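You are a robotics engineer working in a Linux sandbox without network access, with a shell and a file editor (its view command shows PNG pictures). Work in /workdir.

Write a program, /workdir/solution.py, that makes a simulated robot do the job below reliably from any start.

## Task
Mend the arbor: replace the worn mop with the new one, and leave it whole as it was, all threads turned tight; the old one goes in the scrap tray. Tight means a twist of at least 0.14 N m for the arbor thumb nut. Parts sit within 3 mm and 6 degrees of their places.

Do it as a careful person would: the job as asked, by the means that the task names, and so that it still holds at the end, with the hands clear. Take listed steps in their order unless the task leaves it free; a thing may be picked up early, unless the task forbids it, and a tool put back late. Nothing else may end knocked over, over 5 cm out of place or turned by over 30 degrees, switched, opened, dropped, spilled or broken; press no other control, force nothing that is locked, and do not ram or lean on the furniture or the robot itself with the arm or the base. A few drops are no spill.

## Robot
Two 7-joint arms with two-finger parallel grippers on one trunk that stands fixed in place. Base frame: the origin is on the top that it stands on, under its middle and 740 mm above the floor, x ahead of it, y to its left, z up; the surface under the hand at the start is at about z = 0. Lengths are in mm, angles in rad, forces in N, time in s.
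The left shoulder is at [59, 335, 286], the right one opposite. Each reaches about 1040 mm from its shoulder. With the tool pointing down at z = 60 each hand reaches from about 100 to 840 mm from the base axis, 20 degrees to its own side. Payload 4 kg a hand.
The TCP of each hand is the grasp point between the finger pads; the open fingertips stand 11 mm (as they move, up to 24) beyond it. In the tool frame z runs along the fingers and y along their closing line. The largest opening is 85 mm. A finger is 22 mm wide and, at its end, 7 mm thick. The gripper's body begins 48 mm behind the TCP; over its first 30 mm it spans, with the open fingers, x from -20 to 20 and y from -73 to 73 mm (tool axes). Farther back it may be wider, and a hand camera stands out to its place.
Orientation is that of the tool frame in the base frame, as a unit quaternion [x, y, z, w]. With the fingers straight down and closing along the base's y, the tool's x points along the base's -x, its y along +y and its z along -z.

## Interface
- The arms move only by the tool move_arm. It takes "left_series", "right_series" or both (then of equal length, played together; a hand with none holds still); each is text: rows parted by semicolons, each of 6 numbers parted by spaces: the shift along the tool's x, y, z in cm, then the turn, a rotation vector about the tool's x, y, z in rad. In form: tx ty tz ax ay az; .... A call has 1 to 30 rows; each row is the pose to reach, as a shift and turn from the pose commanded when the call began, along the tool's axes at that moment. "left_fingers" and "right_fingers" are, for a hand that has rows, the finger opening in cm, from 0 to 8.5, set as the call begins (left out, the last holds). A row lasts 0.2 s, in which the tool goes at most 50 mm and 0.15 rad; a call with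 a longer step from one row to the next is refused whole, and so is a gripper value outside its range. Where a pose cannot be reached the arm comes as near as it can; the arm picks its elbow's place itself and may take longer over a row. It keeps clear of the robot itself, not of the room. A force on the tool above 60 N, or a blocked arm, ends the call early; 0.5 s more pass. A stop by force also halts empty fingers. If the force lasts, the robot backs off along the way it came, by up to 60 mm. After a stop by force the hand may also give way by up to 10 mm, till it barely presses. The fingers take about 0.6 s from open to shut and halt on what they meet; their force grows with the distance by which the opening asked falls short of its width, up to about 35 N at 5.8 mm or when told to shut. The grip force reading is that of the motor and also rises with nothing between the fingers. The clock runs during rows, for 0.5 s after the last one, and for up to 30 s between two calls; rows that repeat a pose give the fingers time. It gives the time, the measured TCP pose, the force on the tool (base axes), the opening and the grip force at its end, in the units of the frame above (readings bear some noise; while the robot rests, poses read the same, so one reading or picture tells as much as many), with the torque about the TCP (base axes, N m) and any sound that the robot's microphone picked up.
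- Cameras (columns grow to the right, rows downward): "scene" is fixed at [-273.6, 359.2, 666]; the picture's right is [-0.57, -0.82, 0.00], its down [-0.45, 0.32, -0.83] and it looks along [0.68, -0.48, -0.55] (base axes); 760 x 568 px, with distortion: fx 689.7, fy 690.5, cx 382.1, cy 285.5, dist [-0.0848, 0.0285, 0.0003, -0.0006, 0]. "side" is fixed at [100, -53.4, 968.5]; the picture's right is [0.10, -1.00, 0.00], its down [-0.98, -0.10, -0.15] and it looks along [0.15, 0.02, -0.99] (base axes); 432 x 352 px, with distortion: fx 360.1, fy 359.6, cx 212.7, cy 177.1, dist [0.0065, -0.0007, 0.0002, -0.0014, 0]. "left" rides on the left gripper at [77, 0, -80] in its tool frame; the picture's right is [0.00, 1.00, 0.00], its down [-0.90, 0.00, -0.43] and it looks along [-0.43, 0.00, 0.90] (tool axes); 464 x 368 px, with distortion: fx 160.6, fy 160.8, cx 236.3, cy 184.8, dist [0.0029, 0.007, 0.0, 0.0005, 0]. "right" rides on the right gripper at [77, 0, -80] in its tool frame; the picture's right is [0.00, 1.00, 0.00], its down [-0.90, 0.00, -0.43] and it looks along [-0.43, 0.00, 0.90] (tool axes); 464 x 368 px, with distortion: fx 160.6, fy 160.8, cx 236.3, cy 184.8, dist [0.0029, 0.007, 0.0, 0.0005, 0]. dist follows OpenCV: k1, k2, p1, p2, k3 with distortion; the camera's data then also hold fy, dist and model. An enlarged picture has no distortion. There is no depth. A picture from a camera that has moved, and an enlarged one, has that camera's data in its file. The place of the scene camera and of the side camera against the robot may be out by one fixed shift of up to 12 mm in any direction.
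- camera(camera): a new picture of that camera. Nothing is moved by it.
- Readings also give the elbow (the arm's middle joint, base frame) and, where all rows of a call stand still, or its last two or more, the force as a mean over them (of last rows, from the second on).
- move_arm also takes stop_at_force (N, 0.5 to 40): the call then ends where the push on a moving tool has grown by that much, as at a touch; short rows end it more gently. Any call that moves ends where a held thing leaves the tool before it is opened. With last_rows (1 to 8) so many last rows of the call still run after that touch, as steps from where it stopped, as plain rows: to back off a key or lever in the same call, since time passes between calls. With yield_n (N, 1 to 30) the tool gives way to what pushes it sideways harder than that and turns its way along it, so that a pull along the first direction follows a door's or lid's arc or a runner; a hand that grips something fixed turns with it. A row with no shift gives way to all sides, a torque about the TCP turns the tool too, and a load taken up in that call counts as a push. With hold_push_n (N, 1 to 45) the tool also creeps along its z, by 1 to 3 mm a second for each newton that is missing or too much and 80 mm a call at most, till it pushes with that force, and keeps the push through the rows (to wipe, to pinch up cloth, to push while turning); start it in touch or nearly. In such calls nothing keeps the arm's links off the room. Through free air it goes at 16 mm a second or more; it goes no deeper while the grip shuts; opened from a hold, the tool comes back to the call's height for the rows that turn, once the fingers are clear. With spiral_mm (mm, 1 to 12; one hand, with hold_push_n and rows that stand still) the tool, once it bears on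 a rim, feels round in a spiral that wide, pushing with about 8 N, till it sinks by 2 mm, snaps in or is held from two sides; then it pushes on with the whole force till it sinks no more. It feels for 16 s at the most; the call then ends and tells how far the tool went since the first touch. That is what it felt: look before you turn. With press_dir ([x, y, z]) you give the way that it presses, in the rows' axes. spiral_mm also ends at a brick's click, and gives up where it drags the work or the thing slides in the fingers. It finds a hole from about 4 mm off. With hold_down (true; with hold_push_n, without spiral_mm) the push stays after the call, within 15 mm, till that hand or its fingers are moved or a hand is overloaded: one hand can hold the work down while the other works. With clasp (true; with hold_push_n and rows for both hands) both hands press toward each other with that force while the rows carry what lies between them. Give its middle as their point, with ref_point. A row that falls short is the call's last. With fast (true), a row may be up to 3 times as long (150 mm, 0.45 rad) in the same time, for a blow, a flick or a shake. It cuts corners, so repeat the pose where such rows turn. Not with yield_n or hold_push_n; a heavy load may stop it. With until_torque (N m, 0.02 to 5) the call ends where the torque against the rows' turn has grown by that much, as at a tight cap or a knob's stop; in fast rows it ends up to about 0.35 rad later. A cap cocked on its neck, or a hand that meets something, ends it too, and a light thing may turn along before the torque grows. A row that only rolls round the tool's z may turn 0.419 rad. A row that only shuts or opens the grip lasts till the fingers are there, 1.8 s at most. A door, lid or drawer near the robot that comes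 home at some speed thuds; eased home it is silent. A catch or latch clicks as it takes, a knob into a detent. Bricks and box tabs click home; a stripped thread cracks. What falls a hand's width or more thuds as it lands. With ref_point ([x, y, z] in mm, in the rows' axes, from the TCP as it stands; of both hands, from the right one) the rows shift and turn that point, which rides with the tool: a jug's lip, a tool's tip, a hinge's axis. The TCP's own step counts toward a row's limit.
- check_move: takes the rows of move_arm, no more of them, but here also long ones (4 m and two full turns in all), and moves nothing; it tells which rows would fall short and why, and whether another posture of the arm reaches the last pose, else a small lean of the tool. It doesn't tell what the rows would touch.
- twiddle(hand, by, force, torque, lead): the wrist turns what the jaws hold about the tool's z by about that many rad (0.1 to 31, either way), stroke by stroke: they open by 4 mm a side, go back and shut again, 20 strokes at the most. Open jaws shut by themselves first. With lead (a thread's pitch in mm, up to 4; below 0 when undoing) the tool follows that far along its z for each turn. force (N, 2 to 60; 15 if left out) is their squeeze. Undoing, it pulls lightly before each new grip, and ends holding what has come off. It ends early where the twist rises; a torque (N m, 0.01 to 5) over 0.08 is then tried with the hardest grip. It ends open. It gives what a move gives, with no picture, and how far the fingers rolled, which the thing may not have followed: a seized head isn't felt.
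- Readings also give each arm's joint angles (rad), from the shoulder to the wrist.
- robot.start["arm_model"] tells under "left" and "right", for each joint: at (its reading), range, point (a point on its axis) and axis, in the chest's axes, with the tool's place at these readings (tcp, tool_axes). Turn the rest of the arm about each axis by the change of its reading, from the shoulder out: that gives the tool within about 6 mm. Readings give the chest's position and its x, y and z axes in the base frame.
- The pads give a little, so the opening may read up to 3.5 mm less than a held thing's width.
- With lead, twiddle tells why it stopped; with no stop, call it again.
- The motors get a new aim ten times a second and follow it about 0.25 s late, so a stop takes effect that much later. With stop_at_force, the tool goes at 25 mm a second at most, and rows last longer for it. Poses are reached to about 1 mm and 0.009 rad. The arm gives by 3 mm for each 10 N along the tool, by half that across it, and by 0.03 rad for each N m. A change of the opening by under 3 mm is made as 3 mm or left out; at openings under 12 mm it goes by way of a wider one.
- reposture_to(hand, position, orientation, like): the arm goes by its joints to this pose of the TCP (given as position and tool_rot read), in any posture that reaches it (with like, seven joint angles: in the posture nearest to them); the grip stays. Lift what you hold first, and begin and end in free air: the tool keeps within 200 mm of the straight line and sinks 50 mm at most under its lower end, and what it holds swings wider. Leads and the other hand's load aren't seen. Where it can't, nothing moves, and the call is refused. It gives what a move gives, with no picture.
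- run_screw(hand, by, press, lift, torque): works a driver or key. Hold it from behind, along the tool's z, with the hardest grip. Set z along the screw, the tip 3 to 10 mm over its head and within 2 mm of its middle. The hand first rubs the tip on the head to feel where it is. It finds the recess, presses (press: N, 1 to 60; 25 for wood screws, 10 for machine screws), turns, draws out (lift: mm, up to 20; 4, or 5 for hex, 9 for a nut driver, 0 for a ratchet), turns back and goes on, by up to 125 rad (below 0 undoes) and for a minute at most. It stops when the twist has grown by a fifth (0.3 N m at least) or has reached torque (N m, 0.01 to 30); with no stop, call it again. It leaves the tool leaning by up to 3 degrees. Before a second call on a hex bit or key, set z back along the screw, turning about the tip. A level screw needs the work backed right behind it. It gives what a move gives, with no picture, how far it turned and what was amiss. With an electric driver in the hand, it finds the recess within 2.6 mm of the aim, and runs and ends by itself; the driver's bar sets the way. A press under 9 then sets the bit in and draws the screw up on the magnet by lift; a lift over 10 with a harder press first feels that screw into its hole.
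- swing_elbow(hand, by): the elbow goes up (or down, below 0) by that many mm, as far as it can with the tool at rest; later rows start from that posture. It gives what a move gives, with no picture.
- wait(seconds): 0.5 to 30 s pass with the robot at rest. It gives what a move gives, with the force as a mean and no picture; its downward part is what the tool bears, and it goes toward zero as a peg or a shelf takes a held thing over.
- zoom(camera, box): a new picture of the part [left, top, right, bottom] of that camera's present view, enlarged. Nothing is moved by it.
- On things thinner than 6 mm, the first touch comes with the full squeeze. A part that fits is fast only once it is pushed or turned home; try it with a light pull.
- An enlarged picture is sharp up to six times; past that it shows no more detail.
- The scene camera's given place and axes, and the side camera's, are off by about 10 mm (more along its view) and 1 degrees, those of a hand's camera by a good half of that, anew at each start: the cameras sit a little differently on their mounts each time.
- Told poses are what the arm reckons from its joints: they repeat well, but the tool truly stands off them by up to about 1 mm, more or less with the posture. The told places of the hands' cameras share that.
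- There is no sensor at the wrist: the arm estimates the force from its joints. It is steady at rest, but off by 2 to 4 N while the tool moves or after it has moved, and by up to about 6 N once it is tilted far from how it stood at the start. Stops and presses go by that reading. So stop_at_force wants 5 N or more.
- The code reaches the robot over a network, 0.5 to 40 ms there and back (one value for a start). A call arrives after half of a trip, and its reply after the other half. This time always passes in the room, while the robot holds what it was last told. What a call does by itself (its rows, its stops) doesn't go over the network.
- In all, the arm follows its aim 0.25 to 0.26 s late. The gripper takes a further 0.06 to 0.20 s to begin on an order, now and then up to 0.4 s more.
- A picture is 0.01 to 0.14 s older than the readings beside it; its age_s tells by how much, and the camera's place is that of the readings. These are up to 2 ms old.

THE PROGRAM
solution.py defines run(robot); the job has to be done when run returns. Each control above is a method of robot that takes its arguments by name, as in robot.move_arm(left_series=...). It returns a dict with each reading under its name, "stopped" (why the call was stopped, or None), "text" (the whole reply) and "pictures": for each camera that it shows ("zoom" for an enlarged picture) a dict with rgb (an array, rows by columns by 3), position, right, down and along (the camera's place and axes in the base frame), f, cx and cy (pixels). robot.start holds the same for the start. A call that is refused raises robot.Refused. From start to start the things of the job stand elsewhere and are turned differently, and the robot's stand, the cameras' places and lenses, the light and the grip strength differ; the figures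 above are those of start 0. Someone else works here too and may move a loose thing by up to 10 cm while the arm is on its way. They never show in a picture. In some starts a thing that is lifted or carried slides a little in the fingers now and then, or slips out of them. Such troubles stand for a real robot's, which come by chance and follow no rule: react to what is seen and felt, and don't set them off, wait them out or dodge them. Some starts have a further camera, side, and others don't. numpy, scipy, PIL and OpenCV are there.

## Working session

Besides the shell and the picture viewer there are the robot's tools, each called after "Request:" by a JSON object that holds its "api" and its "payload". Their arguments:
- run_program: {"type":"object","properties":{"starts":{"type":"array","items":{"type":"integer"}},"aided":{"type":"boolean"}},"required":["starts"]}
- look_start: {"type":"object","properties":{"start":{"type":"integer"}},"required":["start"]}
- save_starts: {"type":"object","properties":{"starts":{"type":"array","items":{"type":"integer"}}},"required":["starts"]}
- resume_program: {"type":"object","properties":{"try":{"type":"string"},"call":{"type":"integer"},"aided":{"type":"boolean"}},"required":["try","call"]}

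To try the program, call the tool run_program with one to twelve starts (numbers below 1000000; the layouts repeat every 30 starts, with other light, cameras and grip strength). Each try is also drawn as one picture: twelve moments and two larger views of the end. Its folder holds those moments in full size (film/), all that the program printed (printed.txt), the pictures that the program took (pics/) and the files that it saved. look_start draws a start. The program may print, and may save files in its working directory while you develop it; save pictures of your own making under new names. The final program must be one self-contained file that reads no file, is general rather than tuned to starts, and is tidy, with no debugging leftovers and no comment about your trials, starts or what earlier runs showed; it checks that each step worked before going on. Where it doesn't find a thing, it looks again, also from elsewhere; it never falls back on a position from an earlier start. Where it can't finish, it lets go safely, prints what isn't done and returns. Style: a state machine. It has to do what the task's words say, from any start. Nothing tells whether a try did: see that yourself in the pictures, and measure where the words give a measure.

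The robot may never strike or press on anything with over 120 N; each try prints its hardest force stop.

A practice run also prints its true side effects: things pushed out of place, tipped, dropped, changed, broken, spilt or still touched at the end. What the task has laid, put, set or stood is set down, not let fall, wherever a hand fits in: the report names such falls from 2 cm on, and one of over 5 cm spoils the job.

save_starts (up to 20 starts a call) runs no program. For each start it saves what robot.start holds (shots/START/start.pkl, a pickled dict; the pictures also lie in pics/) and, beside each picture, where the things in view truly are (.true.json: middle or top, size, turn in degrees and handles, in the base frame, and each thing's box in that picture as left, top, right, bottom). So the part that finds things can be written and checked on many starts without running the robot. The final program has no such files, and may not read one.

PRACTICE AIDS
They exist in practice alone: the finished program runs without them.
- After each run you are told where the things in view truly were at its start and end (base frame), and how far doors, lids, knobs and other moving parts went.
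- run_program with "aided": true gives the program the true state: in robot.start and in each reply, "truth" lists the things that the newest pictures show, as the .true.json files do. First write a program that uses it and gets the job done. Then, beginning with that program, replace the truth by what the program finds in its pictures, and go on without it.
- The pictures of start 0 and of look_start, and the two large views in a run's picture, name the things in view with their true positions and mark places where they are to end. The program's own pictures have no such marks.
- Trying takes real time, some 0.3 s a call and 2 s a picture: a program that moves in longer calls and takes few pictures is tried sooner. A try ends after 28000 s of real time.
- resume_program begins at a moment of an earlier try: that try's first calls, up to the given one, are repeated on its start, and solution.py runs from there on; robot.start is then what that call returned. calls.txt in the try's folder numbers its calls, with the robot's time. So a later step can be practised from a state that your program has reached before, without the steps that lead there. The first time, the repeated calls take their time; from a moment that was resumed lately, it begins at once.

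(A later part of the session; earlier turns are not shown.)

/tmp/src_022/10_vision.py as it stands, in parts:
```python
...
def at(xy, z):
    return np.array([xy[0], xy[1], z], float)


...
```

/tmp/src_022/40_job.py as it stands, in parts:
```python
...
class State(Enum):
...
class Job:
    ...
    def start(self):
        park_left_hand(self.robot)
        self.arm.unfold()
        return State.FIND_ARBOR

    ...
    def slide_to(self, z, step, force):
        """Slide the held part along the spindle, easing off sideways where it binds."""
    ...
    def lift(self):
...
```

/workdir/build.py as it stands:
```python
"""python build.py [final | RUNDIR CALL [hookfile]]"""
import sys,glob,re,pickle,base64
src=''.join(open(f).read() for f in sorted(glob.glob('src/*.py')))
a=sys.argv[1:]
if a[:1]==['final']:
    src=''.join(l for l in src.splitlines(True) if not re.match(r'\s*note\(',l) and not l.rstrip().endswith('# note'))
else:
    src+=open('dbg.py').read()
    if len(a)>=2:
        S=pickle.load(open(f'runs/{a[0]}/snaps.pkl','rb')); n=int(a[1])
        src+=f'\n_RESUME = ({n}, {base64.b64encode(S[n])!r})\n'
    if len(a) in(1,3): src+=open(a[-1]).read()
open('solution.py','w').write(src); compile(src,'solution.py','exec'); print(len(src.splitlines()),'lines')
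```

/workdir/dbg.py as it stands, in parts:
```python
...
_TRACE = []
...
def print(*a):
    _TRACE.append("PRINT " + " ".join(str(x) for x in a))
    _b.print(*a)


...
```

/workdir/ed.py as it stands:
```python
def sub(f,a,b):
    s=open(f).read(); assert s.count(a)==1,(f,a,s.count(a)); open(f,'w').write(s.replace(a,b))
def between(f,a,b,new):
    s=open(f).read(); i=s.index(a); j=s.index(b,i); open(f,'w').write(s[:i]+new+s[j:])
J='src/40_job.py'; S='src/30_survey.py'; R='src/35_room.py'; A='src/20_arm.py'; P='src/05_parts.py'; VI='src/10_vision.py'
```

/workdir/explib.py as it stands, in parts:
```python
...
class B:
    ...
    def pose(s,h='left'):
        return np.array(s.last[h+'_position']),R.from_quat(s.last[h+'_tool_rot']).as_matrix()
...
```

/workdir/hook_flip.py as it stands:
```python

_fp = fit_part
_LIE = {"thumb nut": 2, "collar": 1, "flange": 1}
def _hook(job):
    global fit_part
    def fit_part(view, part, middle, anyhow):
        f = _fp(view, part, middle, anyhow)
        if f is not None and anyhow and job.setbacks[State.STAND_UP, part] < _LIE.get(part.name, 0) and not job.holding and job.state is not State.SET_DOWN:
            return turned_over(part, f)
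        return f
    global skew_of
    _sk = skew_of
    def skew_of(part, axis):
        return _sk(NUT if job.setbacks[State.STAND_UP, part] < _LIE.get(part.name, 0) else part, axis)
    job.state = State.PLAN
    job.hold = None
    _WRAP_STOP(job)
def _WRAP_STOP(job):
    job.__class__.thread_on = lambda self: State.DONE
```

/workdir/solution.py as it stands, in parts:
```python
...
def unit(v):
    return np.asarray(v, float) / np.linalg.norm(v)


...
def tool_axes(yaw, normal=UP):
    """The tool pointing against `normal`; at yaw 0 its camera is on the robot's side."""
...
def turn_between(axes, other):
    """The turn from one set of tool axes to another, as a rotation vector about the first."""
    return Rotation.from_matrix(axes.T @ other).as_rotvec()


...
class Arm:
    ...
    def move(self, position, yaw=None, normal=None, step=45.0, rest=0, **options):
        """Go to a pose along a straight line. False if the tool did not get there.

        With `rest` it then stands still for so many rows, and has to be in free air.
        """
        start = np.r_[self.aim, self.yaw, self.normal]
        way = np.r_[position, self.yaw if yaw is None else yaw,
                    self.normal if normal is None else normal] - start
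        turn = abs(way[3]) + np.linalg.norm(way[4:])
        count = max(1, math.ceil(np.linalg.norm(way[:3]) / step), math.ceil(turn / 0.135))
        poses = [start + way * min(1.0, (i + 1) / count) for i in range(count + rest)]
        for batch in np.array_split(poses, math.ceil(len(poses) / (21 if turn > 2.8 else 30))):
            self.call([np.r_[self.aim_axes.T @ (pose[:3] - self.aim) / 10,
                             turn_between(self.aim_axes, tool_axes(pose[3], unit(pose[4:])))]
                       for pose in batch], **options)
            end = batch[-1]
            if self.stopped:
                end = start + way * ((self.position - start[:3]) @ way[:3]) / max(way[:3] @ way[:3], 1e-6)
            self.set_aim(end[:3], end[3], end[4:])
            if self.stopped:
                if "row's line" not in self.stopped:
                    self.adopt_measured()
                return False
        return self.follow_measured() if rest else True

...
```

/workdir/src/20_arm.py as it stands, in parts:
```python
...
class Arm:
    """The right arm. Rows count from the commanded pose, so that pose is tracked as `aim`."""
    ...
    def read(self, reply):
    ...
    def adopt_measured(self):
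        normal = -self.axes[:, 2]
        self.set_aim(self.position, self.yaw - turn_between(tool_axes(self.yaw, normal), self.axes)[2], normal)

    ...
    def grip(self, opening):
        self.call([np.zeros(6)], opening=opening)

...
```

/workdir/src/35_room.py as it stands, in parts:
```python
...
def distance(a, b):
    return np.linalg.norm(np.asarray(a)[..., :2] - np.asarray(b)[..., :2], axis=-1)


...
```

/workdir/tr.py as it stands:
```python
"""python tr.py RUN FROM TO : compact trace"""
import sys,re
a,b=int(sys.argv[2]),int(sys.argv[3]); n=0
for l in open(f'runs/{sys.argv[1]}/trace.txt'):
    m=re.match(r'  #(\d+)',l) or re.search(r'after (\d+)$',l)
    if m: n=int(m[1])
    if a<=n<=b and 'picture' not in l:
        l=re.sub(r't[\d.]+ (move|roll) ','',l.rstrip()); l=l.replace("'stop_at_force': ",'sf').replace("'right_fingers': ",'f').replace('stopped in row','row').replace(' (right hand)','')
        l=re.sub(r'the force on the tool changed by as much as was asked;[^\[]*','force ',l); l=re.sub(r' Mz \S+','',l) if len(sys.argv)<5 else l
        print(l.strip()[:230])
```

```bash
cd /workdir; cat > rs.py <<'E'
"""python rs.py PREFIX : summary of runs"""
import sys,glob,re
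for d in sorted(glob.glob(f'runs/{sys.argv[1]}_start*')):
    T=open(d+'/trace.txt').read()
    E=[(eval(m[2]),m[1]) for m in re.finditer(r'#(\d+) t.* E (\[[^\]]*\])',T)]
    ey=min(E,key=lambda e:e[0][1]); ez=min(E,key=lambda e:e[0][2]); ex=max(E,key=lambda e:e[0][0])
    hp=re.findall(r'hardest press[^\']*',T)
    print(d[5:],'Eymin',ey,'Ezmin',ez,'Exmax',ex,'twist',re.findall(r'NOTE twist (\S+)',T)[-2:],hp[-1:] )
    print('    entered',re.findall(r'NOTE entered (\S+)',T),'felt',re.findall(r'NOTE felt (\S+)',T),'seated',re.findall(r'NOTE seated (\S+)',T),'slid',re.findall(r'NOTE held [a-z ]+ (\S+)',T))
    n=0
    for l in T.split('\n'):
        m=re.match(r'  #(\d+)',l)
        if m:n=m[1]
        if l.startswith(('PRINT','MOVED','CRASH')) and 'mended' not in l: print('   ',n,l)
E
python rs.py 023
```

```text
023_start12 Eymin ([167, -428, 681], '1') Ezmin ([203, -29, 542], '177') Exmax ([301, -147, 578], '219') twist ['0.36', '0.39'] []
    entered ['7.45', '6.84', '6.84', '3.70'] felt [] seated ['0.05', '0.26', '0.16', '-0.20'] slid ['0.10', '-0.72', '-0.53', '-0.01']
    197 MOVED arbor flange [366.0, -42.0, 4.0] -> [386.0, -26.0, 4.0] tilt 0
    198 MOVED arbor flange [386.0, -26.0, 4.0] -> [427.0, 6.0, 4.0] tilt 0
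    205 PRINT flange: not where it was
023_start18 Eymin ([187, -328, 687], '1') Ezmin ([64, 20, 520], '86') Exmax ([252, -211, 641], '158') twist ['0.39', '0.38'] []
    entered ['6.90', '7.48', '7.10', '3.71'] felt [] seated ['0.10', '0.22', '0.10', '-0.21'] slid ['-0.20', '-0.84', '-0.60', '0.43']
023_start21 Eymin ([119, -299, 701], '327') Ezmin ([268, 7, 429], '177') Exmax ([270, -45, 513], '201') twist ['0.32', '0.28'] []
    entered ['7.15', '6.97', '7.11', '3.27'] felt [] seated ['-0.15', '-0.17', '0.19', '0.23'] slid ['0.10', '-0.47', '-0.58', '-0.06']
023_start26 Eymin ([156, -452, 677], '1') Ezmin ([311, -62, 492], '175') Exmax ([311, -62, 492], '175') twist ['0.25', '0.24'] []
    entered ['7.06', '7.03', '7.03', '7.09', '4.04'] felt [] seated ['0.14', '-0.13', '8.07', '0.01', '-0.54'] slid ['0.45', '0.06', '-0.35', '-0.06', '0.48']
    221 MOVED arbor collar [384.0, 73.0, 8.0] -> [420.0, 128.0, 8.0] tilt 0
    229 PRINT collar: not where it was
    264 PRINT collar: it caught on the spindle
023_start29 Eymin ([179, -329, 689], '2') Ezmin ([306, -74, 511], '230') Exmax ([306, -74, 511], '230') twist ['0.22', '0.56'] []
    entered ['7.17', '6.63', '7.03', '3.64'] felt [] seated ['0.23', '0.57', '0.17', '-0.14'] slid ['-0.25', '-1.15', '-0.94', '-0.32']
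    199 MOVED arbor flange [414.0, 144.0, 4.0] -> [475.0, 125.0, 4.0] tilt 0
    205 PRINT flange: the fingers did not get round it
    212 PRINT flange: not where it was
023_start31 Eymin ([95, -319, 705], '350') Ezmin ([243, -39, 529], '184') Exmax ([278, -72, 537], '228') twist ['0.65', '0.49'] []
    entered ['6.78', '6.87', '7.07', '7.36', '3.67'] felt [] seated ['29.52', '-0.07', '-0.07', '-0.06', '-0.17'] slid ['-0.24', '-0.22', '-0.85', '-0.87', '-0.06']
    139 PRINT flange: it slipped out
    205 PRINT new mop: it caught on the spindle
023_start47 Eymin ([158, -290, 693], '341') Ezmin ([215, 36, 423], '175') Exmax ([249, -179, 630], '158') twist ['0.22', '0.32'] []
    entered ['7.45', '7.47', '7.06', '6.73', '3.30'] felt [] seated ['0.05', '0.13', '8.24', '0.27', '0.20'] slid ['-0.11', '-0.86', '-0.28', '-0.26', '-0.21']
    246 PRINT collar: it caught on the spindle
023_start5 Eymin ([178, -339, 690], '335') Ezmin ([284, -47, 502], '175') Exmax ([284, -47, 502], '175') twist ['0.46', '0.31'] []
    entered ['7.51', '6.87', '6.91', '3.55'] felt [] seated ['-0.01', '-0.07', '0.19', '-0.05'] slid ['0.42', '-0.25', '-0.37', '0.10']
    247 MOVED arbor thumb nut [193.0, 114.0, 7.0] -> [118.0, 159.0, 7.0] tilt 1
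    248 MOVED arbor thumb nut [118.0, 159.0, 7.0] -> [114.0, 161.0, 7.0] tilt 0
    255 PRINT thumb nut: not where it was
```

```bash
cd /workdir; sed -i "s/l=re.sub(r' Mz \\\\S+','',l) if len(sys.argv)<5 else l/l=re.sub(r' Mz \\\\S+| j7 \\\\S+ E \\\\[[^]]*\\\\] j3 \\\\S+','',l) if len(sys.argv)<5 else l/" tr.py; python tr.py 023_start47 238 258; echo; python tr.py 023_start31 198 216; echo;  python tr.py 023_start29 196 206
```

```text
NOTE fits flange 1 [(0.64, 0, 0.05)]
NOTE sight flange [192.51  78.93 108.  ] ([192.06  78.61 114.18] [-0. -0.  1.] 0.64)
NOTE tip [192.48  79.06 140.  ] ([191.91  78.5  140.  ] [0. 0. 1.] 0.70)
NOTE fits collar 1 [(0.63, 0, 0.18)]
NOTE sight collar [215.86 104.46 175.5 ] ([215.61 104.26 183.78] [-0. -0.  1.] 0.63)
NOTE held collar -0.28 ([ 0.66  0.07 11.66] [ 0. -0. -1.] 0.63)
#241  [193.0, 78.7, 182.9] yaw 46.9 lean 0.0 F [-0.6, 1.7, 0.0] gap 19.6 34.9   [('col', [193.0, 78.0, 163.0], -122.0, 0)]
#242  [193.0, 78.8, 171.2] yaw 46.9 lean 0.1 F [-1.0, 1.2, 0.6] gap 19.6 34.4   [('col', [193.0, 78.0, 151.0], -122.0, 0)]
#243 {sf8} [192.5, 79.4, 160.6] yaw 46.9 lean 0.1 F [-0.2, 0.9, 0.6] gap 19.6 35.0   [('col', [192.0, 79.0, 141.0], -122.0, 0)]
NOTE entered 7.06
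#244 {sf10} [192.2, 79.7, 147.9] yaw 47.0 lean 0.1 F [-1.2, -1.8, 8.5] gap 19.6 34.6   [('col', [192.0, 79.0, 128.0], -122.0, 0)]
#245 {sf7} [192.2, 79.7, 147.9] yaw 46.9 lean 0.1 F [-0.8, 0.8, -0.5] gap 19.6 35.0 STOP row 4: force [('col', [192.0, 79.0, 128.0], -122.0, 0)]
NOTE seated 8.24
#246 {sf12} [191.9, 79.4, 176.2] yaw 47.0 lean 0.1 F [0.0, 0.5, -1.5] gap 19.6 35.0   [('col', [192.0, 79.0, 156.0], -122.0, 0)]
PRINT collar: it caught on the spindle
#247  [192.7, 79.5, 201.0] yaw 46.9 lean 0.0 F [0.4, -0.2, -0.5] gap 19.6 34.8   [('col', [192.0, 79.0, 181.0], -122.0, 0)]
#248  [216.0, 105.6, 199.9] yaw 47.0 lean 0.0 F [-0.6, -1.7, 0.0] gap 19.6 34.9   [('col', [216.0, 105.0, 180.0], -122.0, 0)]
#249  [216.2, 104.4, 194.4] yaw 46.9 lean 0.1 F [-0.4, -0.4, 0.7] gap 19.6 35.0   [('col', [216.0, 104.0, 175.0], -122.0, 0)]
NOTE fits flange 1 [(0.65, 0, 0.06)]
NOTE sight flange [192.48  79.06 108.  ] ([192.2   78.52 113.77] [-0. -0.  1.] 0.65)
NOTE tip [192.55  78.88 140.  ] ([191.99  78.32 140.  ] [ 0. -0.  1.] 0.71)
NOTE fits collar 1 [(0.62, 0, 0.1)]
NOTE sight collar [215.67 103.96 174.74] ([215.59 103.86 183.  ] [-0.  0.  1.] 0.62)
NOTE held collar -0.26 ([ 0.68  0.09 11.53] [ 0. -0. -1.] 0.62)
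#253  [193.6, 78.5, 183.0] yaw 46.9 lean 0.1 F [0.1, 3.0, -1.6] gap 19.6 35.0   [('col', [194.0, 78.0, 163.0], -122.0, 0)]
#254  [192.4, 79.3, 171.5] yaw 46.9 lean 0.1 F [-0.5, 0.6, 0.2] gap 19.6 34.9   [('col', [193.0, 79.0, 152.0], -122.0, 0)]
#255 {sf8} [192.6, 78.8, 160.8] yaw 47.0 lean 0.1 F [-0.3, 0.5, -0.1] gap 19.6 34.9   [('col', [193.0, 78.0, 141.0], -122.0, 0)]
NOTE entered 6.73
#256 {sf10} [192.9, 78.9, 143.7] yaw 46.9 lean 0.1 F [-0.6, 0.0, 0.7] gap 19.6 34.9   [('col', [193.0, 78.0, 124.0], -122.0, 0)]
#257 {sf7} [192.8, 79.1, 139.8] yaw 46.9 lean 0.1 F [-1.0, -0.2, 1.7] gap 19.6 35.2 STOP row 9: force [('fla', [193.0, 79.0, 108.0], -120.0, 0), ('col', [193.0, 79.0, 120.0], -122.0, 0)]
NOTE seated 0.27
#258 t442.9 grip {f3.8} [192.8, 79.1, 139.7] yaw 46.9 lean 0.1 F [-0.8, 0.0, 1.1] gap 38.5 0.0   [('fla', [193.0, 79.0, 108.0], -120.0, 0), ('col', [193.0, 79.0, 120.0], -122.0, 0)]

#198  [328.1, 32.9, 143.0] yaw 29.0 lean 0.2 F [-1.0, -1.3, -1.1] gap 54.8 37.4   [('new', [328.0, 34.0, 127.0], 51.0, 0)]
#199 {sf10} [328.0, 33.0, 143.0] yaw 29.0 lean 0.2 F [-0.6, -1.6, 0.3] gap 54.8 37.4 STOP row 3: force [('new', [328.0, 34.0, 127.0], 51.0, 0)]
#200  [328.0, 33.0, 143.0] yaw 29.0 lean 0.2 F [-0.5, -1.5, 0.2] gap 54.8 37.2   [('new', [328.0, 34.0, 127.0], 51.0, 0)]
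#201 {sf10} [328.0, 32.5, 142.6] yaw 29.0 lean 0.2 F [-0.1, -0.1, -1.4] gap 54.8 37.5 STOP row 3: force [('new', [328.0, 33.0, 127.0], 51.0, 0)]
#202  [327.9, 32.6, 143.0] yaw 29.0 lean 0.2 F [-0.1, 0.0, -1.4] gap 54.8 37.2   [('new', [328.0, 33.0, 127.0], 51.0, 0)]
#203 {sf10} [328.0, 32.8, 142.7] yaw 29.0 lean 0.2 F [0.0, -0.9, -1.1] gap 54.8 37.4 STOP row 3: force [('new', [328.0, 34.0, 127.0], 51.0, 0)]
#204  [328.0, 32.7, 142.8] yaw 29.0 lean 0.2 F [0.3, -1.0, -1.1] gap 54.8 37.7   [('new', [328.0, 34.0, 127.0], 51.0, 0)]
NOTE seated 29.52
#205 {sf12} [327.9, 32.2, 172.0] yaw 29.0 lean 0.3 F [0.5, -0.8, 0.0] gap 54.8 37.1   [('new', [328.0, 33.0, 156.0], 51.0, 0)]
PRINT new mop: it caught on the spindle
#206  [327.5, 32.4, 200.4] yaw 29.0 lean 0.2 F [-0.3, 0.0, 0.5] gap 54.8 37.8   [('new', [328.0, 33.0, 185.0], 51.0, 0)]
#207  [358.5, 49.4, 200.7] yaw 29.0 lean 0.3 F [0.4, -0.1, 0.0] gap 54.8 37.4   [('new', [359.0, 50.0, 185.0], 51.0, 0)]
#208  [357.7, 49.0, 194.9] yaw 29.0 lean 0.2 F [0.4, -0.3, 0.8] gap 54.8 37.4   [('new', [358.0, 50.0, 179.0], 51.0, 0)]
NOTE fits felt wheel 1 [(0.66, 0, 1.56)]
NOTE sight felt wheel [327.49  32.62  72.  ] ([327.08  32.45  79.04] [-0. -0.  1.] 0.66)
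NOTE tip [327.31  32.56 140.  ] ([328.24  32.74 140.  ] [-0.  0.  1.] 0.83)
NOTE fits new mop 1 [(0.89, 0, 1.58), (0.48, 13, 1.5)]
NOTE sight new mop [358.14  49.23 178.62] ([357.96  49.11 185.84] [ 0. -0.  1.] 0.89)
NOTE held new mop -0.22 ([-0.38 -0.07  9.17] [ 0.  0. -1.] 0.89)
#212  [327.9, 32.6, 178.6] yaw 29.0 lean 0.3 F [-1.1, -0.3, 0.2] gap 54.8 37.8   [('new', [328.0, 33.0, 162.0], 51.0, 0)]
#213  [327.5, 33.3, 167.7] yaw 29.0 lean 0.1 F [-0.3, -1.3, 1.3] gap 54.8 37.6   [('new', [328.0, 34.0, 152.0], 51.0, 0)]
#214 {sf8} [328.2, 32.5, 156.3] yaw 29.0 lean 0.1 F [-0.2, -0.1, 0.7] gap 54.8 37.4   [('new', [328.0, 33.0, 140.0], 51.0, 0)]
NOTE entered 6.87
#215 {sf10} [327.9, 32.8, 116.7] yaw 29.0 lean 0.1 F [-0.7, -0.3, 0.8] gap 54.8 37.7   [('new', [328.0, 33.0, 101.0], 51.0, 0)]
#216 {sf7} [327.6, 32.9, 113.1] yaw 28.8 lean 0.1 F [-0.4, 0.0, 2.9] gap 54.8 37.7 STOP row 9: force [('new', [328.0, 34.0, 97.0], 51.0, 0)]
NOTE seated -0.07

#196 {sf12, f4.8} [414.4, 143.4, 65.3] yaw 8.5 lean 0.1 F [-0.2, 1.9, 2.7] gap 47.5 0.1
#197 {f4.8} [414.5, 143.4, 65.8] yaw 8.5 lean 0.2 F [-0.1, 1.7, 2.9] gap 47.5 0.0
NOTE fits flange 1 [(0.89, 0, -0.01)]
NOTE sight flange [414.5  143.71   4.  ] ([413.93 143.73   8.69] [-0.  0.  1.] 0.89)
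STATE GRASP flange after 198
#199  [414.5, 143.4, 65.7] yaw 8.5 lean 0.2 F [0.0, 1.8, 2.8] gap 47.5 0.1
MOVED arbor flange [414.0, 144.0, 4.0] -> [475.0, 125.0, 4.0] tilt 0
#200 {sf8} [414.3, 143.7, 37.6] yaw 8.5 lean 0.2 F [-0.1, 2.4, 0.7] gap 47.5 0.1
#201 {sf7} [414.3, 143.3, 26.1] yaw 8.5 lean 0.2 F [1.5, 0.2, 2.1] gap 47.5 0.1
#202  [414.3, 143.3, 26.5] yaw 8.5 lean 0.2 F [1.4, 0.3, 2.1] gap 47.5 0.1
#203 t354.6 grip {f0.0} [414.6, 143.5, 25.7] yaw 8.4 lean 0.3 F [-0.4, 0.8, 0.7] gap 0.0 36.2
#204 t355.9 grip {f4.8} [414.6, 143.5, 25.7] yaw 8.4 lean 0.3 F [-0.1, 1.0, 0.5] gap 48.3 0.1
#205  [414.6, 143.4, 65.9] yaw 8.4 lean 0.3 F [-0.1, 0.1, 1.1] gap 48.3 0.0
PRINT flange: the fingers did not get round it
STATE LOCATE flange after 205
#206  [414.3, 144.3, 198.4] yaw 8.4 lean 0.2 F [-0.1, 1.4, 0.1] gap 48.3 0.0
```

```bash
cd /workdir; python - <<'E'
from ed import *
between(J,'    def slide_to(','    def lift(','''    def slide_to(self, z, step, force):
        """Slide the held part along the spindle; where it binds, ease it to each side in turn."""
        arm, middle = self.arm, self.arm.aim
        for side in ((0.7, 0), (-0.7, 0), (0, 0.7), (0, -0.7), (0, 0)):
            if arm.move(at(arm.aim, z), step=step, stop_at_force=force) and abs(arm.position[2] - z) < 2:
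                return True
            arm.move(at(middle[:2] + side, arm.position[2]))
        return False

''')
E
cat > hook_drop.py <<'E'

def _hook(job):
    rng = np.random.default_rng(int(abs(job.robot.start["right_position"][0] * 1000 + job.robot.start["right_wrist_force"][0] * 77 + job.robot.start["pictures"]["right"]["rgb"].sum())))
    plain = Arm.move
    count = Counter()
    def move(self, position, yaw=None, normal=None, **k):
        length = np.linalg.norm(position - self.aim)
        over_tip = job.arbor is not None and distance(self.aim, job.arbor) < 8 and distance(position, job.arbor) < 8
        if self.load and not over_tip and count[job.part] < 1 and job.state in (State.LIFT, State.SET_DOWN, State.FIT_ON) and rng.random() < length / 450:
            count[job.part] += 1
            f = rng.random()
            plain(self, self.aim + f * (position - self.aim), None if yaw is None else self.yaw + f * (yaw - self.yaw), **k)
            _TRACE.append(f"PRINT DROP {job.part.name} at {self.position}")
            self.grip(min(85, self.gap + 6))
            self.grip(0)
            self.adopt_measured()
            raise Dropped
        return plain(self, position, yaw, normal, **k)
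    Arm.move = move
    job.__class__.thread_on = lambda self: State.DONE
E
python build.py 016_start4 193 hook_flip.py
```

```text
1486 lines
```

Request:
{"api": "resume_program", "payload": {"try": "016_start4", "call": 193, "aided": true}}

```text
start 4: the program ran to its end; ended at 356 s after 5 calls; force stops 0; side effects: none; picture: runs/024_start4/film.png
truly, at the start (base frame, mm): polishing arbor middle [220.0, 61.0, 70.0], turned -91.0 degrees; felt wheel middle [220.0, 61.0, 72.0], turned -91.0 degrees; new mop middle [298.0, 247.0, 17.0], turned 78.0 degrees; arbor flange middle [220.0, 61.0, 108.0], turned -91.0 degrees; arbor collar middle [220.0, 61.0, 120.0], turned -91.0 degrees; arbor thumb nut middle [220.0, 61.0, 136.0], turned -91.0 degrees; worn mop middle [220.0, 61.0, 97.0], turned -91.0 degrees; scrap top [267.0, -143.0, 4.0], turned -99.0 degrees; arbor leaflet middle [533.0, 63.0, 133.0], turned -101.0 degrees; scrap tray middle [267.0, -143.0, 14.0], turned -99.0 degrees; copper wire spool middle [625.0, 675.0, 24.0], turned 90.0 degrees; duster middle [268.0, 600.0, 23.0], its own corners [[304.0, 623.0, 1.0], [247.0, 682.0, 1.0], [290.0, 688.0, 28.0], [219.0, 519.0, 1.0]], 18% lying open; mop peg board middle [240.0, 310.0, 10.0], turned -90.0 degrees; brass wire spool middle [610.0, 760.0, 24.0], turned 90.0 degrees
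truly, at the end (base frame, mm): polishing arbor middle [220.0, 61.0, 70.0], turned -91.0 degrees; felt wheel middle [220.0, 61.0, 72.0], turned -91.0 degrees; new mop middle [219.0, 61.0, 97.0], turned 121.0 degrees; arbor flange middle [353.0, -31.0, 4.0], turned -134.0 degrees; arbor collar middle [342.0, 120.0, 8.0], turned -160.0 degrees; arbor thumb nut middle [342.0, 41.0, 7.0], turned -86.0 degrees; worn mop middle [268.0, -143.0, 11.0], turned -135.0 degrees; scrap top [267.0, -143.0, 4.0], turned -99.0 degrees; scrap tray middle [267.0, -143.0, 14.0], turned -99.0 degrees; arbor leaflet middle [533.0, 63.0, 133.0], turned -101.0 degrees; duster middle [268.0, 600.0, 23.0], its own corners [[304.0, 623.0, 1.0], [247.0, 682.0, 1.0], [290.0, 688.0, 28.0], [219.0, 519.0, 1.0]], 18% lying open; mop peg board middle [240.0, 310.0, 10.0], turned -90.0 degrees
, line 956, in locate
    if not self.approach(self.lying.pop(part)):
           ~~~~~~~~~~~~~^^^^^^^^^^^^^^^^^^^^^^
  File "solution.py", line 968, in approach
    seen = self.sight_loose(middle)
  File "solution.py", line 838, in sight_loose
    fit, view = self.sight(part, middle, anyhow=True, ground=max(0.0, middle[2] - part.radius))
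                ~~~~~~~~~~^^^^^^^^^^^^^^^^^^^^^^^^^^^^^^^^^^^^^^^^^^^^^^^^^^^^^^^^^^^^^^^^^^^^^
  File "solution.py", line 831, in sight
    fit = fit_part(view, part, middle, anyhow, ground)
TypeError: fit_part() takes 4 positional arguments but 5 were given
```

```bash
cd /workdir; sed -i 's/def fit_part(view, part, middle, anyhow):/def fit_part(view, part, middle, anyhow, ground):/; s/_fp(view, part, middle, anyhow)/_fp(view, part, middle, anyhow, ground)/' hook_flip.py; python build.py 016_start4 193 hook_flip.py
```

```text
1486 lines
```

Request:
{"api": "resume_program", "payload": {"try": "016_start4", "call": 193, "aided": true}}

```text
start 4: the program ran to its end; ended at 565 s after 105 calls; force stops 0; side effects: none; picture: runs/025_start4/film.png
truly, at the start (base frame, mm): polishing arbor middle [220.0, 61.0, 70.0], turned -91.0 degrees; felt wheel middle [220.0, 61.0, 72.0], turned -91.0 degrees; new mop middle [298.0, 247.0, 17.0], turned 78.0 degrees; arbor flange middle [220.0, 61.0, 108.0], turned -91.0 degrees; arbor collar middle [220.0, 61.0, 120.0], turned -91.0 degrees; arbor thumb nut middle [220.0, 61.0, 136.0], turned -91.0 degrees; worn mop middle [220.0, 61.0, 97.0], turned -91.0 degrees; scrap top [267.0, -143.0, 4.0], turned -99.0 degrees; arbor leaflet middle [533.0, 63.0, 133.0], turned -101.0 degrees; scrap tray middle [267.0, -143.0, 14.0], turned -99.0 degrees; copper wire spool middle [625.0, 675.0, 24.0], turned 90.0 degrees; duster middle [268.0, 600.0, 23.0], its own corners [[304.0, 623.0, 1.0], [247.0, 682.0, 1.0], [290.0, 688.0, 28.0], [219.0, 519.0, 1.0]], 18% lying open; mop peg board middle [240.0, 310.0, 10.0], turned -90.0 degrees; brass wire spool middle [610.0, 760.0, 24.0], turned 90.0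 degrees
truly, at the end (base frame, mm): polishing arbor middle [220.0, 61.0, 70.0], turned -91.0 degrees; felt wheel middle [220.0, 61.0, 72.0], turned -91.0 degrees; new mop middle [219.0, 62.0, 97.0], turned 121.0 degrees; arbor flange middle [220.0, 61.0, 108.0], turned 96.0 degrees; arbor collar middle [374.0, 183.0, 9.0], turned 7.0 degrees; arbor thumb nut middle [342.0, 41.0, 7.0], turned -86.0 degrees; worn mop middle [268.0, -143.0, 11.0], turned -135.0 degrees; scrap top [267.0, -143.0, 4.0], turned -99.0 degrees; duster middle [268.0, 600.0, 23.0], its own corners [[304.0, 623.0, 1.0], [247.0, 682.0, 1.0], [290.0, 688.0, 28.0], [219.0, 519.0, 1.0]], 18% lying open; arbor leaflet middle [533.0, 63.0, 133.0], turned -101.0 degrees; scrap tray middle [267.0, -143.0, 14.0], turned -99.0 degrees; mop peg board middle [240.0, 310.0, 10.0], turned -90.0 degrees
flange: laid down to stand it upright
flange: laid down to stand it upright
a call was refused: row 8 steps farther than a row can; nothing moved
Not done: the collar is not on the arbor; the thumb nut is not on the arbor; the thumb nut has not been turned tight.
```

```bash
cd /workdir; python tr.py 025_start4 204 300 x | grep -v "NOTE fits" | sed 's/ Mz [-0-9.]*//; s/ F \[[^]]*\]//' | cut -c1-200 | awk 'NR>8' | grep -v "^#2[67]" 
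```

```text
#210  [362.4, -48.8, 45.7] yaw 116.2 lean 33.2 gap 31.3 35.6 j7 -0.442 E [309, -180, 591] j3 0.335   [('fla', [360.0, -43.0, 24.0], -134.0, 0)]
#211  [362.5, -49.0, 199.9] yaw 116.3 lean 33.1 gap 31.3 36.3 j7 -0.862 E [203, -225, 668] j3 0.464   [('fla', [360.0, -43.0, 179.0], -134.0, 0)]
NOTE stand (22.85 2190 -4.75) [ 366. -366.    0.] ([ 8.22  0.   25.22] [ 0.55 -0.    0.84] 1.00) 2.56
STATE STAND_UP flange after 211
#212  [366.6, -344.1, 199.9] yaw 87.7 lean 60.1 gap 31.3 36.0 j7 -2.162 E [148, -28, 565] j3 0.986   [('fla', [366.0, -366.0, 194.0], 177.0, 93)]
#213 {sf12} [366.4, -344.3, 115.2] yaw 87.7 lean 59.9 gap 31.3 36.6 j7 -2.225 E [182, 10, 501] j3 0.876   [('fla', [366.0, -366.0, 110.0], 177.0, 93)]
#214 {sf12} [367.3, -343.9, 35.1] yaw 87.7 lean 59.9 gap 31.3 35.6 j7 -2.279 E [209, 36, 431] j3 0.777   [('fla', [367.0, -366.0, 30.0], 177.0, 93)]
#215  [367.2, -343.9, 35.3] yaw 87.7 lean 59.9 gap 31.3 36.2 j7 -2.278 E [209, 35, 432] j3 0.778   [('fla', [367.0, -366.0, 30.0], 177.0, 93)]
#216 {sf5} [366.9, -343.7, 20.9] yaw 87.6 lean 60.1 gap 31.3 36.0 j7 -2.29 E [213, 40, 417] j3 0.763 STOP row 18: force [('fla', [367.0, -366.0, 16.0], 176.0, 93)]
#217 t401.7 grip {f4.8} [366.9, -343.7, 20.8] yaw 87.6 lean 60.1 gap 47.9 0.1 j7 -2.29 E [213, 40, 417] j3 0.763   [('fla', [371.0, -367.0, 16.0], 177.0, 90)]
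#218  [368.1, -309.0, 41.2] yaw 87.6 lean 60.1 gap 47.9 0.1 j7 -2.286 E [192, 40, 436] j3 0.77
#219  [367.2, -309.2, 200.6] yaw 87.8 lean 59.8 gap 47.9 0.1 j7 -2.159 E [137, -19, 558] j3 0.972
PRINT flange: laid down to stand it upright
STATE LOCATE flange after 219
#220 {f4.8} [367.1, -338.6, 200.6] yaw -179.1 lean 29.0 gap 47.9 0.1 j7 -0.543 E [148, -241, 688] j3 0.52
#221 {f4.8} [366.1, -366.2, 200.1] yaw -91.5 lean 0.2 gap 47.9 0.0 j7 1.737 E [120, -325, 702] j3 0.333
#222 {sf12, f4.8} [365.5, -366.0, 77.5] yaw -91.5 lean 0.2 gap 47.9 0.0 j7 1.92 E [233, -321, 669] j3 0.264
#223 {f4.8} [365.6, -366.1, 77.7] yaw -91.5 lean 0.2 gap 47.9 0.2 j7 1.92 E [233, -321, 669] j3 0.264
NOTE sight flange [ 366. -366.   16.] ([ 371.43 -361.63   17.97] [0.04 1.   0.  ] 0.68)
STATE GRASP flange after 224
#225  [371.5, -367.1, 77.9] yaw -91.5 lean 0.2 gap 47.9 0.1 j7 1.918 E [236, -321, 668] j3 0.264
#226 {sf8} [371.3, -366.7, 47.1] yaw -91.6 lean 0.2 gap 47.9 0.1 j7 1.955 E [268, -329, 652] j3 0.199   [('fla', [371.0, -367.0, 16.0], 177.0, 90)]
#227 {sf7} [371.5, -366.7, 35.2] yaw -91.5 lean 0.2 gap 47.9 0.2 j7 1.965 E [281, -334, 644] j3 0.173   [('fla', [371.0, -367.0, 16.0], 177.0, 90)]
#228  [371.5, -366.7, 35.4] yaw -91.5 lean 0.2 gap 47.9 0.1 j7 1.965 E [280, -334, 644] j3 0.173   [('fla', [371.0, -367.0, 16.0], 177.0, 90)]
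#229 t425.9 grip {f0.0} [371.7, -366.7, 35.6] yaw -91.6 lean 0.2 gap 32.0 35.7 j7 1.965 E [280, -334, 644] j3 0.173   [('fla', [372.0, -367.0, 16.0], 177.0, 90)]
STATE LIFT flange after 229
#230  [371.1, -367.1, 60.5] yaw -91.5 lean 0.2 gap 32.0 35.5 j7 1.93 E [254, -327, 659] j3 0.218   [('fla', [371.0, -367.0, 41.0], 177.0, 90)]
#231  [370.9, -366.6, 200.6] yaw -91.5 lean 0.2 gap 32.0 35.7 j7 1.742 E [124, -324, 702] j3 0.347   [('fla', [371.0, -367.0, 181.0], 178.0, 90)]
NOTE stand (22.85 2190 -4.75) [ 366. -366.    0.] ([ 3.85 -0.   19.58] [ 1.  0. -0.] 1.00) 1.57
STATE STAND_UP flange after 231
#232  [369.3, -357.2, 200.2] yaw 175.4 lean 31.2 gap 32.0 35.7 j7 -0.625 E [153, -232, 684] j3 0.585   [('fla', [369.0, -368.0, 183.0], 85.0, 88)]
#233  [366.3, -349.2, 200.5] yaw 88.1 lean 60.3 gap 32.0 36.0 j7 -2.135 E [145, -22, 560] j3 1.019   [('fla', [366.0, -367.0, 191.0], 29.0, 30)]
#234 {sf12} [366.5, -349.2, 114.9] yaw 87.6 lean 60.3 gap 32.0 35.5 j7 -2.197 E [181, 15, 495] j3 0.901   [('fla', [366.0, -367.0, 106.0], 29.0, 30)]
#235 {sf12} [367.0, -349.2, 35.6] yaw 87.6 lean 60.4 gap 32.0 36.1 j7 -2.251 E [208, 38, 425] j3 0.799   [('fla', [367.0, -366.0, 26.0], 29.0, 30)]
#236  [366.9, -349.2, 35.9] yaw 87.6 lean 60.3 gap 32.0 35.3 j7 -2.251 E [208, 38, 426] j3 0.799   [('fla', [367.0, -366.0, 27.0], 29.0, 30)]
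#237 {sf5} [366.6, -348.7, 20.6] yaw 87.6 lean 60.4 gap 32.0 35.9 j7 -2.262 E [212, 42, 412] j3 0.782 STOP row 19: force [('fla', [366.0, -366.0, 12.0], 29.0, 30)]
#238 t450.5 grip {f4.8} [366.6, -348.7, 20.6] yaw 87.6 lean 60.4 gap 49.0 0.0 j7 -2.262 E [212, 42, 412] j3 0.782   [('fla', [368.0, -366.0, 4.0], 22.0, 0)]
#239  [367.8, -313.3, 40.2] yaw 87.6 lean 60.3 gap 49.0 0.1 j7 -2.26 E [191, 43, 431] j3 0.791
#240  [367.4, -314.4, 200.0] yaw 87.8 lean 60.1 gap 49.0 0.1 j7 -2.131 E [136, -14, 553] j3 1.002
PRINT flange: laid down to stand it upright
STATE LOCATE flange after 240
#241 {f4.8} [367.2, -340.6, 200.0] yaw -151.9 lean 29.3 gap 49.0 0.2 j7 -0.045 E [155, -250, 688] j3 0.408
#242 {f4.8} [366.0, -365.8, 200.0] yaw -30.9 lean 0.2 gap 49.0 0.0 j7 2.763 E [121, -334, 702] j3 0.162
#243 {sf12, f4.8} [366.2, -365.9, 66.1] yaw -30.9 lean 0.3 gap 49.0 0.0 j7 2.717 E [242, -359, 664] j3 -0.01
#244 {f4.8} [366.4, -365.8, 66.3] yaw -30.9 lean 0.2 gap 49.0 0.1 j7 2.717 E [242, -359, 664] j3 -0.01
NOTE sight flange [ 366. -366.    4.] ([ 368.   -365.11    9.21] [-0.  0.  1.] 0.89)
STATE GRASP flange after 245
#246  [368.7, -365.2, 66.2] yaw -30.9 lean 0.2 gap 49.0 0.0 j7 2.716 E [243, -359, 663] j3 -0.01
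#247 {sf8} [368.7, -365.3, 37.8] yaw -30.9 lean 0.2 gap 49.0 0.2 j7 2.66 E [273, -368, 647] j3 -0.04
#248 {sf7} [369.0, -365.2, 25.5] yaw -30.9 lean 0.2 gap 49.0 0.1 j7 2.655 E [287, -369, 638] j3 -0.035   [('fla', [368.0, -366.0, 4.0], 22.0, 0)]
#249  [368.9, -365.2, 25.5] yaw -30.9 lean 0.2 gap 49.0 0.0 j7 2.655 E [286, -369, 638] j3 -0.035   [('fla', [368.0, -366.0, 4.0], 22.0, 0)]
#250 t476.4 grip {f0.0} [368.5, -364.9, 25.8] yaw -30.9 lean 0.0 gap 31.7 36.4 j7 2.651 E [286, -368, 639] j3 -0.033   [('fla', [368.0, -365.0, 4.0], 22.0, 0)]
STATE LIFT flange after 250
#251  [368.4, -365.0, 51.2] yaw -30.9 lean 0.0 gap 31.7 35.9 j7 2.649 E [258, -366, 655] j3 -0.051   [('fla', [367.0, -365.0, 29.0], 22.0, 0)]
#252  [367.9, -365.0, 200.7] yaw -30.9 lean 0.0 gap 31.7 35.3 j7 2.693 E [119, -349, 702] j3 -0.119   [('fla', [367.0, -365.0, 179.0], 22.0, 0)]
STATE FIT_ON flange after 252
#253  [244.2, 86.3, 200.4] yaw 43.0 lean 0.3 gap 31.7 36.0 j7 2.433 E [217, -194, 652] j3 -0.623   [('fla', [244.0, 85.0, 178.0], 96.0, 0)]
#254  [245.0, 85.5, 194.5] yaw 42.9 lean 0.2 gap 31.7 35.7 j7 2.428 E [219, -192, 650] j3 -0.62   [('fla', [245.0, 84.0, 173.0], 96.0, 0)]
NOTE sight new mop [219.45  62.08  97.  ] ([218.92  61.92 105.58] [-0. -0.  1.] 0.69)
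NOTE tip [219.25  62.23 140.  ] ([219.45  61.57 140.  ] [-0. -0.  1.] 0.63)
NOTE sight flange [245.4   85.82 172.7 ] ([243.88  84.44 177.6 ] [-0. -0.  1.] 0.69)
NOTE held flange -0.90 ([ 1.22  0.01 17.35] [-0.01 -0.   -1.  ] 0.69)
#258  [219.9, 62.4, 180.1] yaw 42.9 lean 0.3 gap 31.7 35.6 j7 2.382 E [208, -203, 659] j3 -0.63   [('fla', [220.0, 61.0, 158.0], 96.0, 0)]
#259  [220.8, 62.9, 169.1] yaw 42.9 lean 0.1 gap 31.7 35.7 j7 2.372 E [212, -197, 655] j3 -0.623   [('fla', [220.0, 62.0, 147.0], 96.0, 0)]
NOTE entered 7.05
NOTE seated 0.35
STATE CHECK_SEAT flange after 266
NOTE sight flange [219.25  62.23 108.  ] ([219.74  61.29 112.75] [ 0. -0.  1.] 0.65)
STATE LOCATE collar after 268
NOTE sight collar [341.79 120.42   8.  ] ([341.27 120.7    0.88] [-0.  0. -1.] 0.91)
NOTE sight collar [341.78 120.49   8.  ] ([341.55 120.34   1.04] [ 0. -0. -1.] 0.94)
STATE GRASP collar after 279
#280  [354.6, 89.9, 69.6] yaw 113.4 lean 33.3 gap 38.5 0.0 j7 -0.897 E [282, -152, 596] j3 0.099
#281 {sf8} [346.2, 108.5, 38.2] yaw 113.3 lean 33.2 gap 38.5 0.0 j7 -0.848 E [296, -135, 575] j3 0.056
#282 {sf7} [343.2, 114.5, 28.4] yaw 113.1 lean 33.2 gap 38.5 0.0 j7 -0.833 E [300, -129, 568] j3 0.042   [('col', [342.0, 120.0, 8.0], -160.0, 0)]
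#283  [343.8, 114.8, 28.5] yaw 113.4 lean 33.3 gap 38.5 0.1 j7 -0.834 E [300, -129, 568] j3 0.044   [('col', [342.0, 120.0, 8.0], -160.0, 0)]
#284 t534.6 grip {f0.0} [343.8, 114.8, 28.5] yaw 113.4 lean 33.3 gap 20.2 35.9 j7 -0.834 E [300, -129, 568] j3 0.044   [('col', [342.0, 120.0, 8.0], -160.0, 0)]
STATE LIFT collar after 284
#285  [348.7, 101.7, 49.2] yaw 113.2 lean 33.2 gap 20.2 35.3 j7 -0.867 E [291, -142, 583] j3 0.066   [('col', [347.0, 107.0, 28.0], -160.0, 0)]
#286  [348.7, 101.8, 200.3] yaw 113.3 lean 33.3 gap 20.2 36.0 j7 -1.265 E [209, -189, 653] j3 0.188   [('col', [346.0, 107.0, 180.0], -160.0, 0)]
NOTE stand (22.72 2190 -4.75) [ 366. -366.    0.] ([10.09 -0.   27.47] [ 0.55 -0.    0.84] 1.00) 2.56
STATE STAND_UP collar after 286
PRINT a call was refused: row 8 steps farther than a row can; nothing moved
STATE GIVE_UP collar after 286
#287  [363.5, 132.6, 199.4] yaw -160.7 lean 47.5 gap 20.2 35.9 j7 0.635 E [271, -244, 640] j3 -0.255   [('col', [365.0, 149.0, 186.0], -68.0, 60)]
#288  [375.6, 158.9, 199.6] yaw -81.9 lean 60.2 gap 20.2 35.8 j7 2.443 E [352, -307, 588] j3 -0.686   [('col', [373.0, 179.0, 194.0], 9.0, 93)]
#289 {sf12} [374.7, 159.5, 111.7] yaw -81.2 lean 60.4 gap 20.2 35.7 j7 2.899 E [410, -294, 517] j3 -0.663   [('col', [372.0, 180.0, 106.0], 9.0, 93)]
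#290 {sf12} [375.1, 159.3, 30.0] yaw -81.0 lean 60.4 gap 20.2 36.3 j7 3.074 E [417, -217, 477] j3 -0.342   [('col', [372.0, 180.0, 24.0], 9.0, 93)]
#291  [375.2, 159.2, 30.3] yaw -81.0 lean 60.4 gap 20.2 35.9 j7 3.074 E [417, -217, 477] j3 -0.344   [('col', [372.0, 180.0, 25.0], 9.0, 93)]
#292 {sf5} [375.3, 159.5, 21.9] yaw -81.6 lean 60.6 gap 20.2 35.9 j7 3.063 E [415, -203, 474] j3 -0.286 STOP row 13: force [('col', [372.0, 180.0, 16.0], 9.0, 94)]
#293 t557.3 grip {f3.8} [375.2, 159.5, 21.8] yaw -81.1 lean 60.0 gap 38.2 0.1 j7 3.067 E [413, -202, 476] j3 -0.284   [('col', [374.0, 183.0, 9.0], 7.0, 90)]
#294  [380.1, 125.3, 41.4] yaw -81.1 lean 60.1 gap 38.2 0.1 j7 3.039 E [409, -229, 498] j3 -0.264
#295  [379.8, 125.6, 200.4] yaw -81.2 lean 60.0 gap 38.2 0.1 j7 2.51 E [306, -265, 621] j3 -0.293
#296  [299.8, 30.2, 299.8] yaw -0.1 lean 0.3 gap 37.4 0.1 j7 2.115 E [146, -233, 686] j3 -0.133
#297  [299.9, 30.3, 299.7] yaw -0.1 lean 0.2 gap 37.4 0.1 j7 2.115 E [146, -233, 686] j3 -0.133
PRINT Not done: the collar is not on the arbor; the thumb nut is not on the arbor; the thumb nut has not been turned tight.
```

```bash
cd /workdir; python - <<'E'
from ed import *
sub(A,'''        turn = abs(way[3]) + np.linalg.norm(way[4:])
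''','''        passed = [tool_axes(pose[3], unit(pose[4:])) for pose in np.linspace(start, start + way, 17)]
        turn = 16 * max(np.linalg.norm(turn_between(*pair)) for pair in zip(passed, passed[1:]))
''')
E
python build.py 025_start4 286 hook_flip.py; sed -i 's/    job.state = State.PLAN\n    job.hold = None//' solution.py; python - <<'E'
s=open('/workdir/solution.py').read().replace("    job.state = State.PLAN\n    job.hold = None\n","")
open('/workdir/solution.py','w').write(s)
E
```

```text
1487 lines
```

Request:
{"api": "resume_program", "payload": {"try": "025_start4", "call": 286, "aided": true}}

```text
start 4: the program ran to its end; ended at 886 s after 169 calls; force stops 0; side effects: pa nut is still touched; picture: runs/026_start4/film.png
truly, at the start (base frame, mm): polishing arbor middle [220.0, 61.0, 70.0], turned -91.0 degrees; felt wheel middle [220.0, 61.0, 72.0], turned -91.0 degrees; new mop middle [298.0, 247.0, 17.0], turned 78.0 degrees; arbor flange middle [220.0, 61.0, 108.0], turned -91.0 degrees; arbor collar middle [220.0, 61.0, 120.0], turned -91.0 degrees; arbor thumb nut middle [220.0, 61.0, 136.0], turned -91.0 degrees; worn mop middle [220.0, 61.0, 97.0], turned -91.0 degrees; scrap top [267.0, -143.0, 4.0], turned -99.0 degrees; arbor leaflet middle [533.0, 63.0, 133.0], turned -101.0 degrees; scrap tray middle [267.0, -143.0, 14.0], turned -99.0 degrees; copper wire spool middle [625.0, 675.0, 24.0], turned 90.0 degrees; duster middle [268.0, 600.0, 23.0], its own corners [[304.0, 623.0, 1.0], [247.0, 682.0, 1.0], [290.0, 688.0, 28.0], [219.0, 519.0, 1.0]], 18% lying open; mop peg board middle [240.0, 310.0, 10.0], turned -90.0 degrees; brass wire spool middle [610.0, 760.0, 24.0], turned 90.0 degrees
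truly, at the end (base frame, mm): polishing arbor middle [220.0, 61.0, 70.0], turned -91.0 degrees; felt wheel middle [220.0, 61.0, 72.0], turned -91.0 degrees; new mop middle [219.0, 62.0, 97.0], turned 121.0 degrees; arbor flange middle [220.0, 61.0, 108.0], turned 96.0 degrees; arbor collar middle [220.0, 61.0, 120.0], turned 48.0 degrees; arbor thumb nut middle [220.0, 61.0, 143.0], turned 145.0 degrees; worn mop middle [268.0, -143.0, 11.0], turned -135.0 degrees; scrap top [267.0, -143.0, 4.0], turned -99.0 degrees; scrap tray middle [267.0, -143.0, 14.0], turned -99.0 degrees; duster middle [268.0, 600.0, 23.0], its own corners [[304.0, 623.0, 1.0], [247.0, 682.0, 1.0], [290.0, 688.0, 28.0], [219.0, 519.0, 1.0]], 18% lying open; mop peg board middle [240.0, 310.0, 10.0], turned -90.0 degrees; arbor leaflet middle [533.0, 63.0, 133.0], turned -101.0 degrees
collar: laid down to stand it upright
collar: laid down to stand it upright
thumb nut: laid down to stand it upright
thumb nut: laid down to stand it upright
thumb nut: laid down to stand it upright
thumb nut: laid down to stand it upright
```

```bash
cd /workdir; python build.py hook_drop.py
```

```text
1486 lines
```

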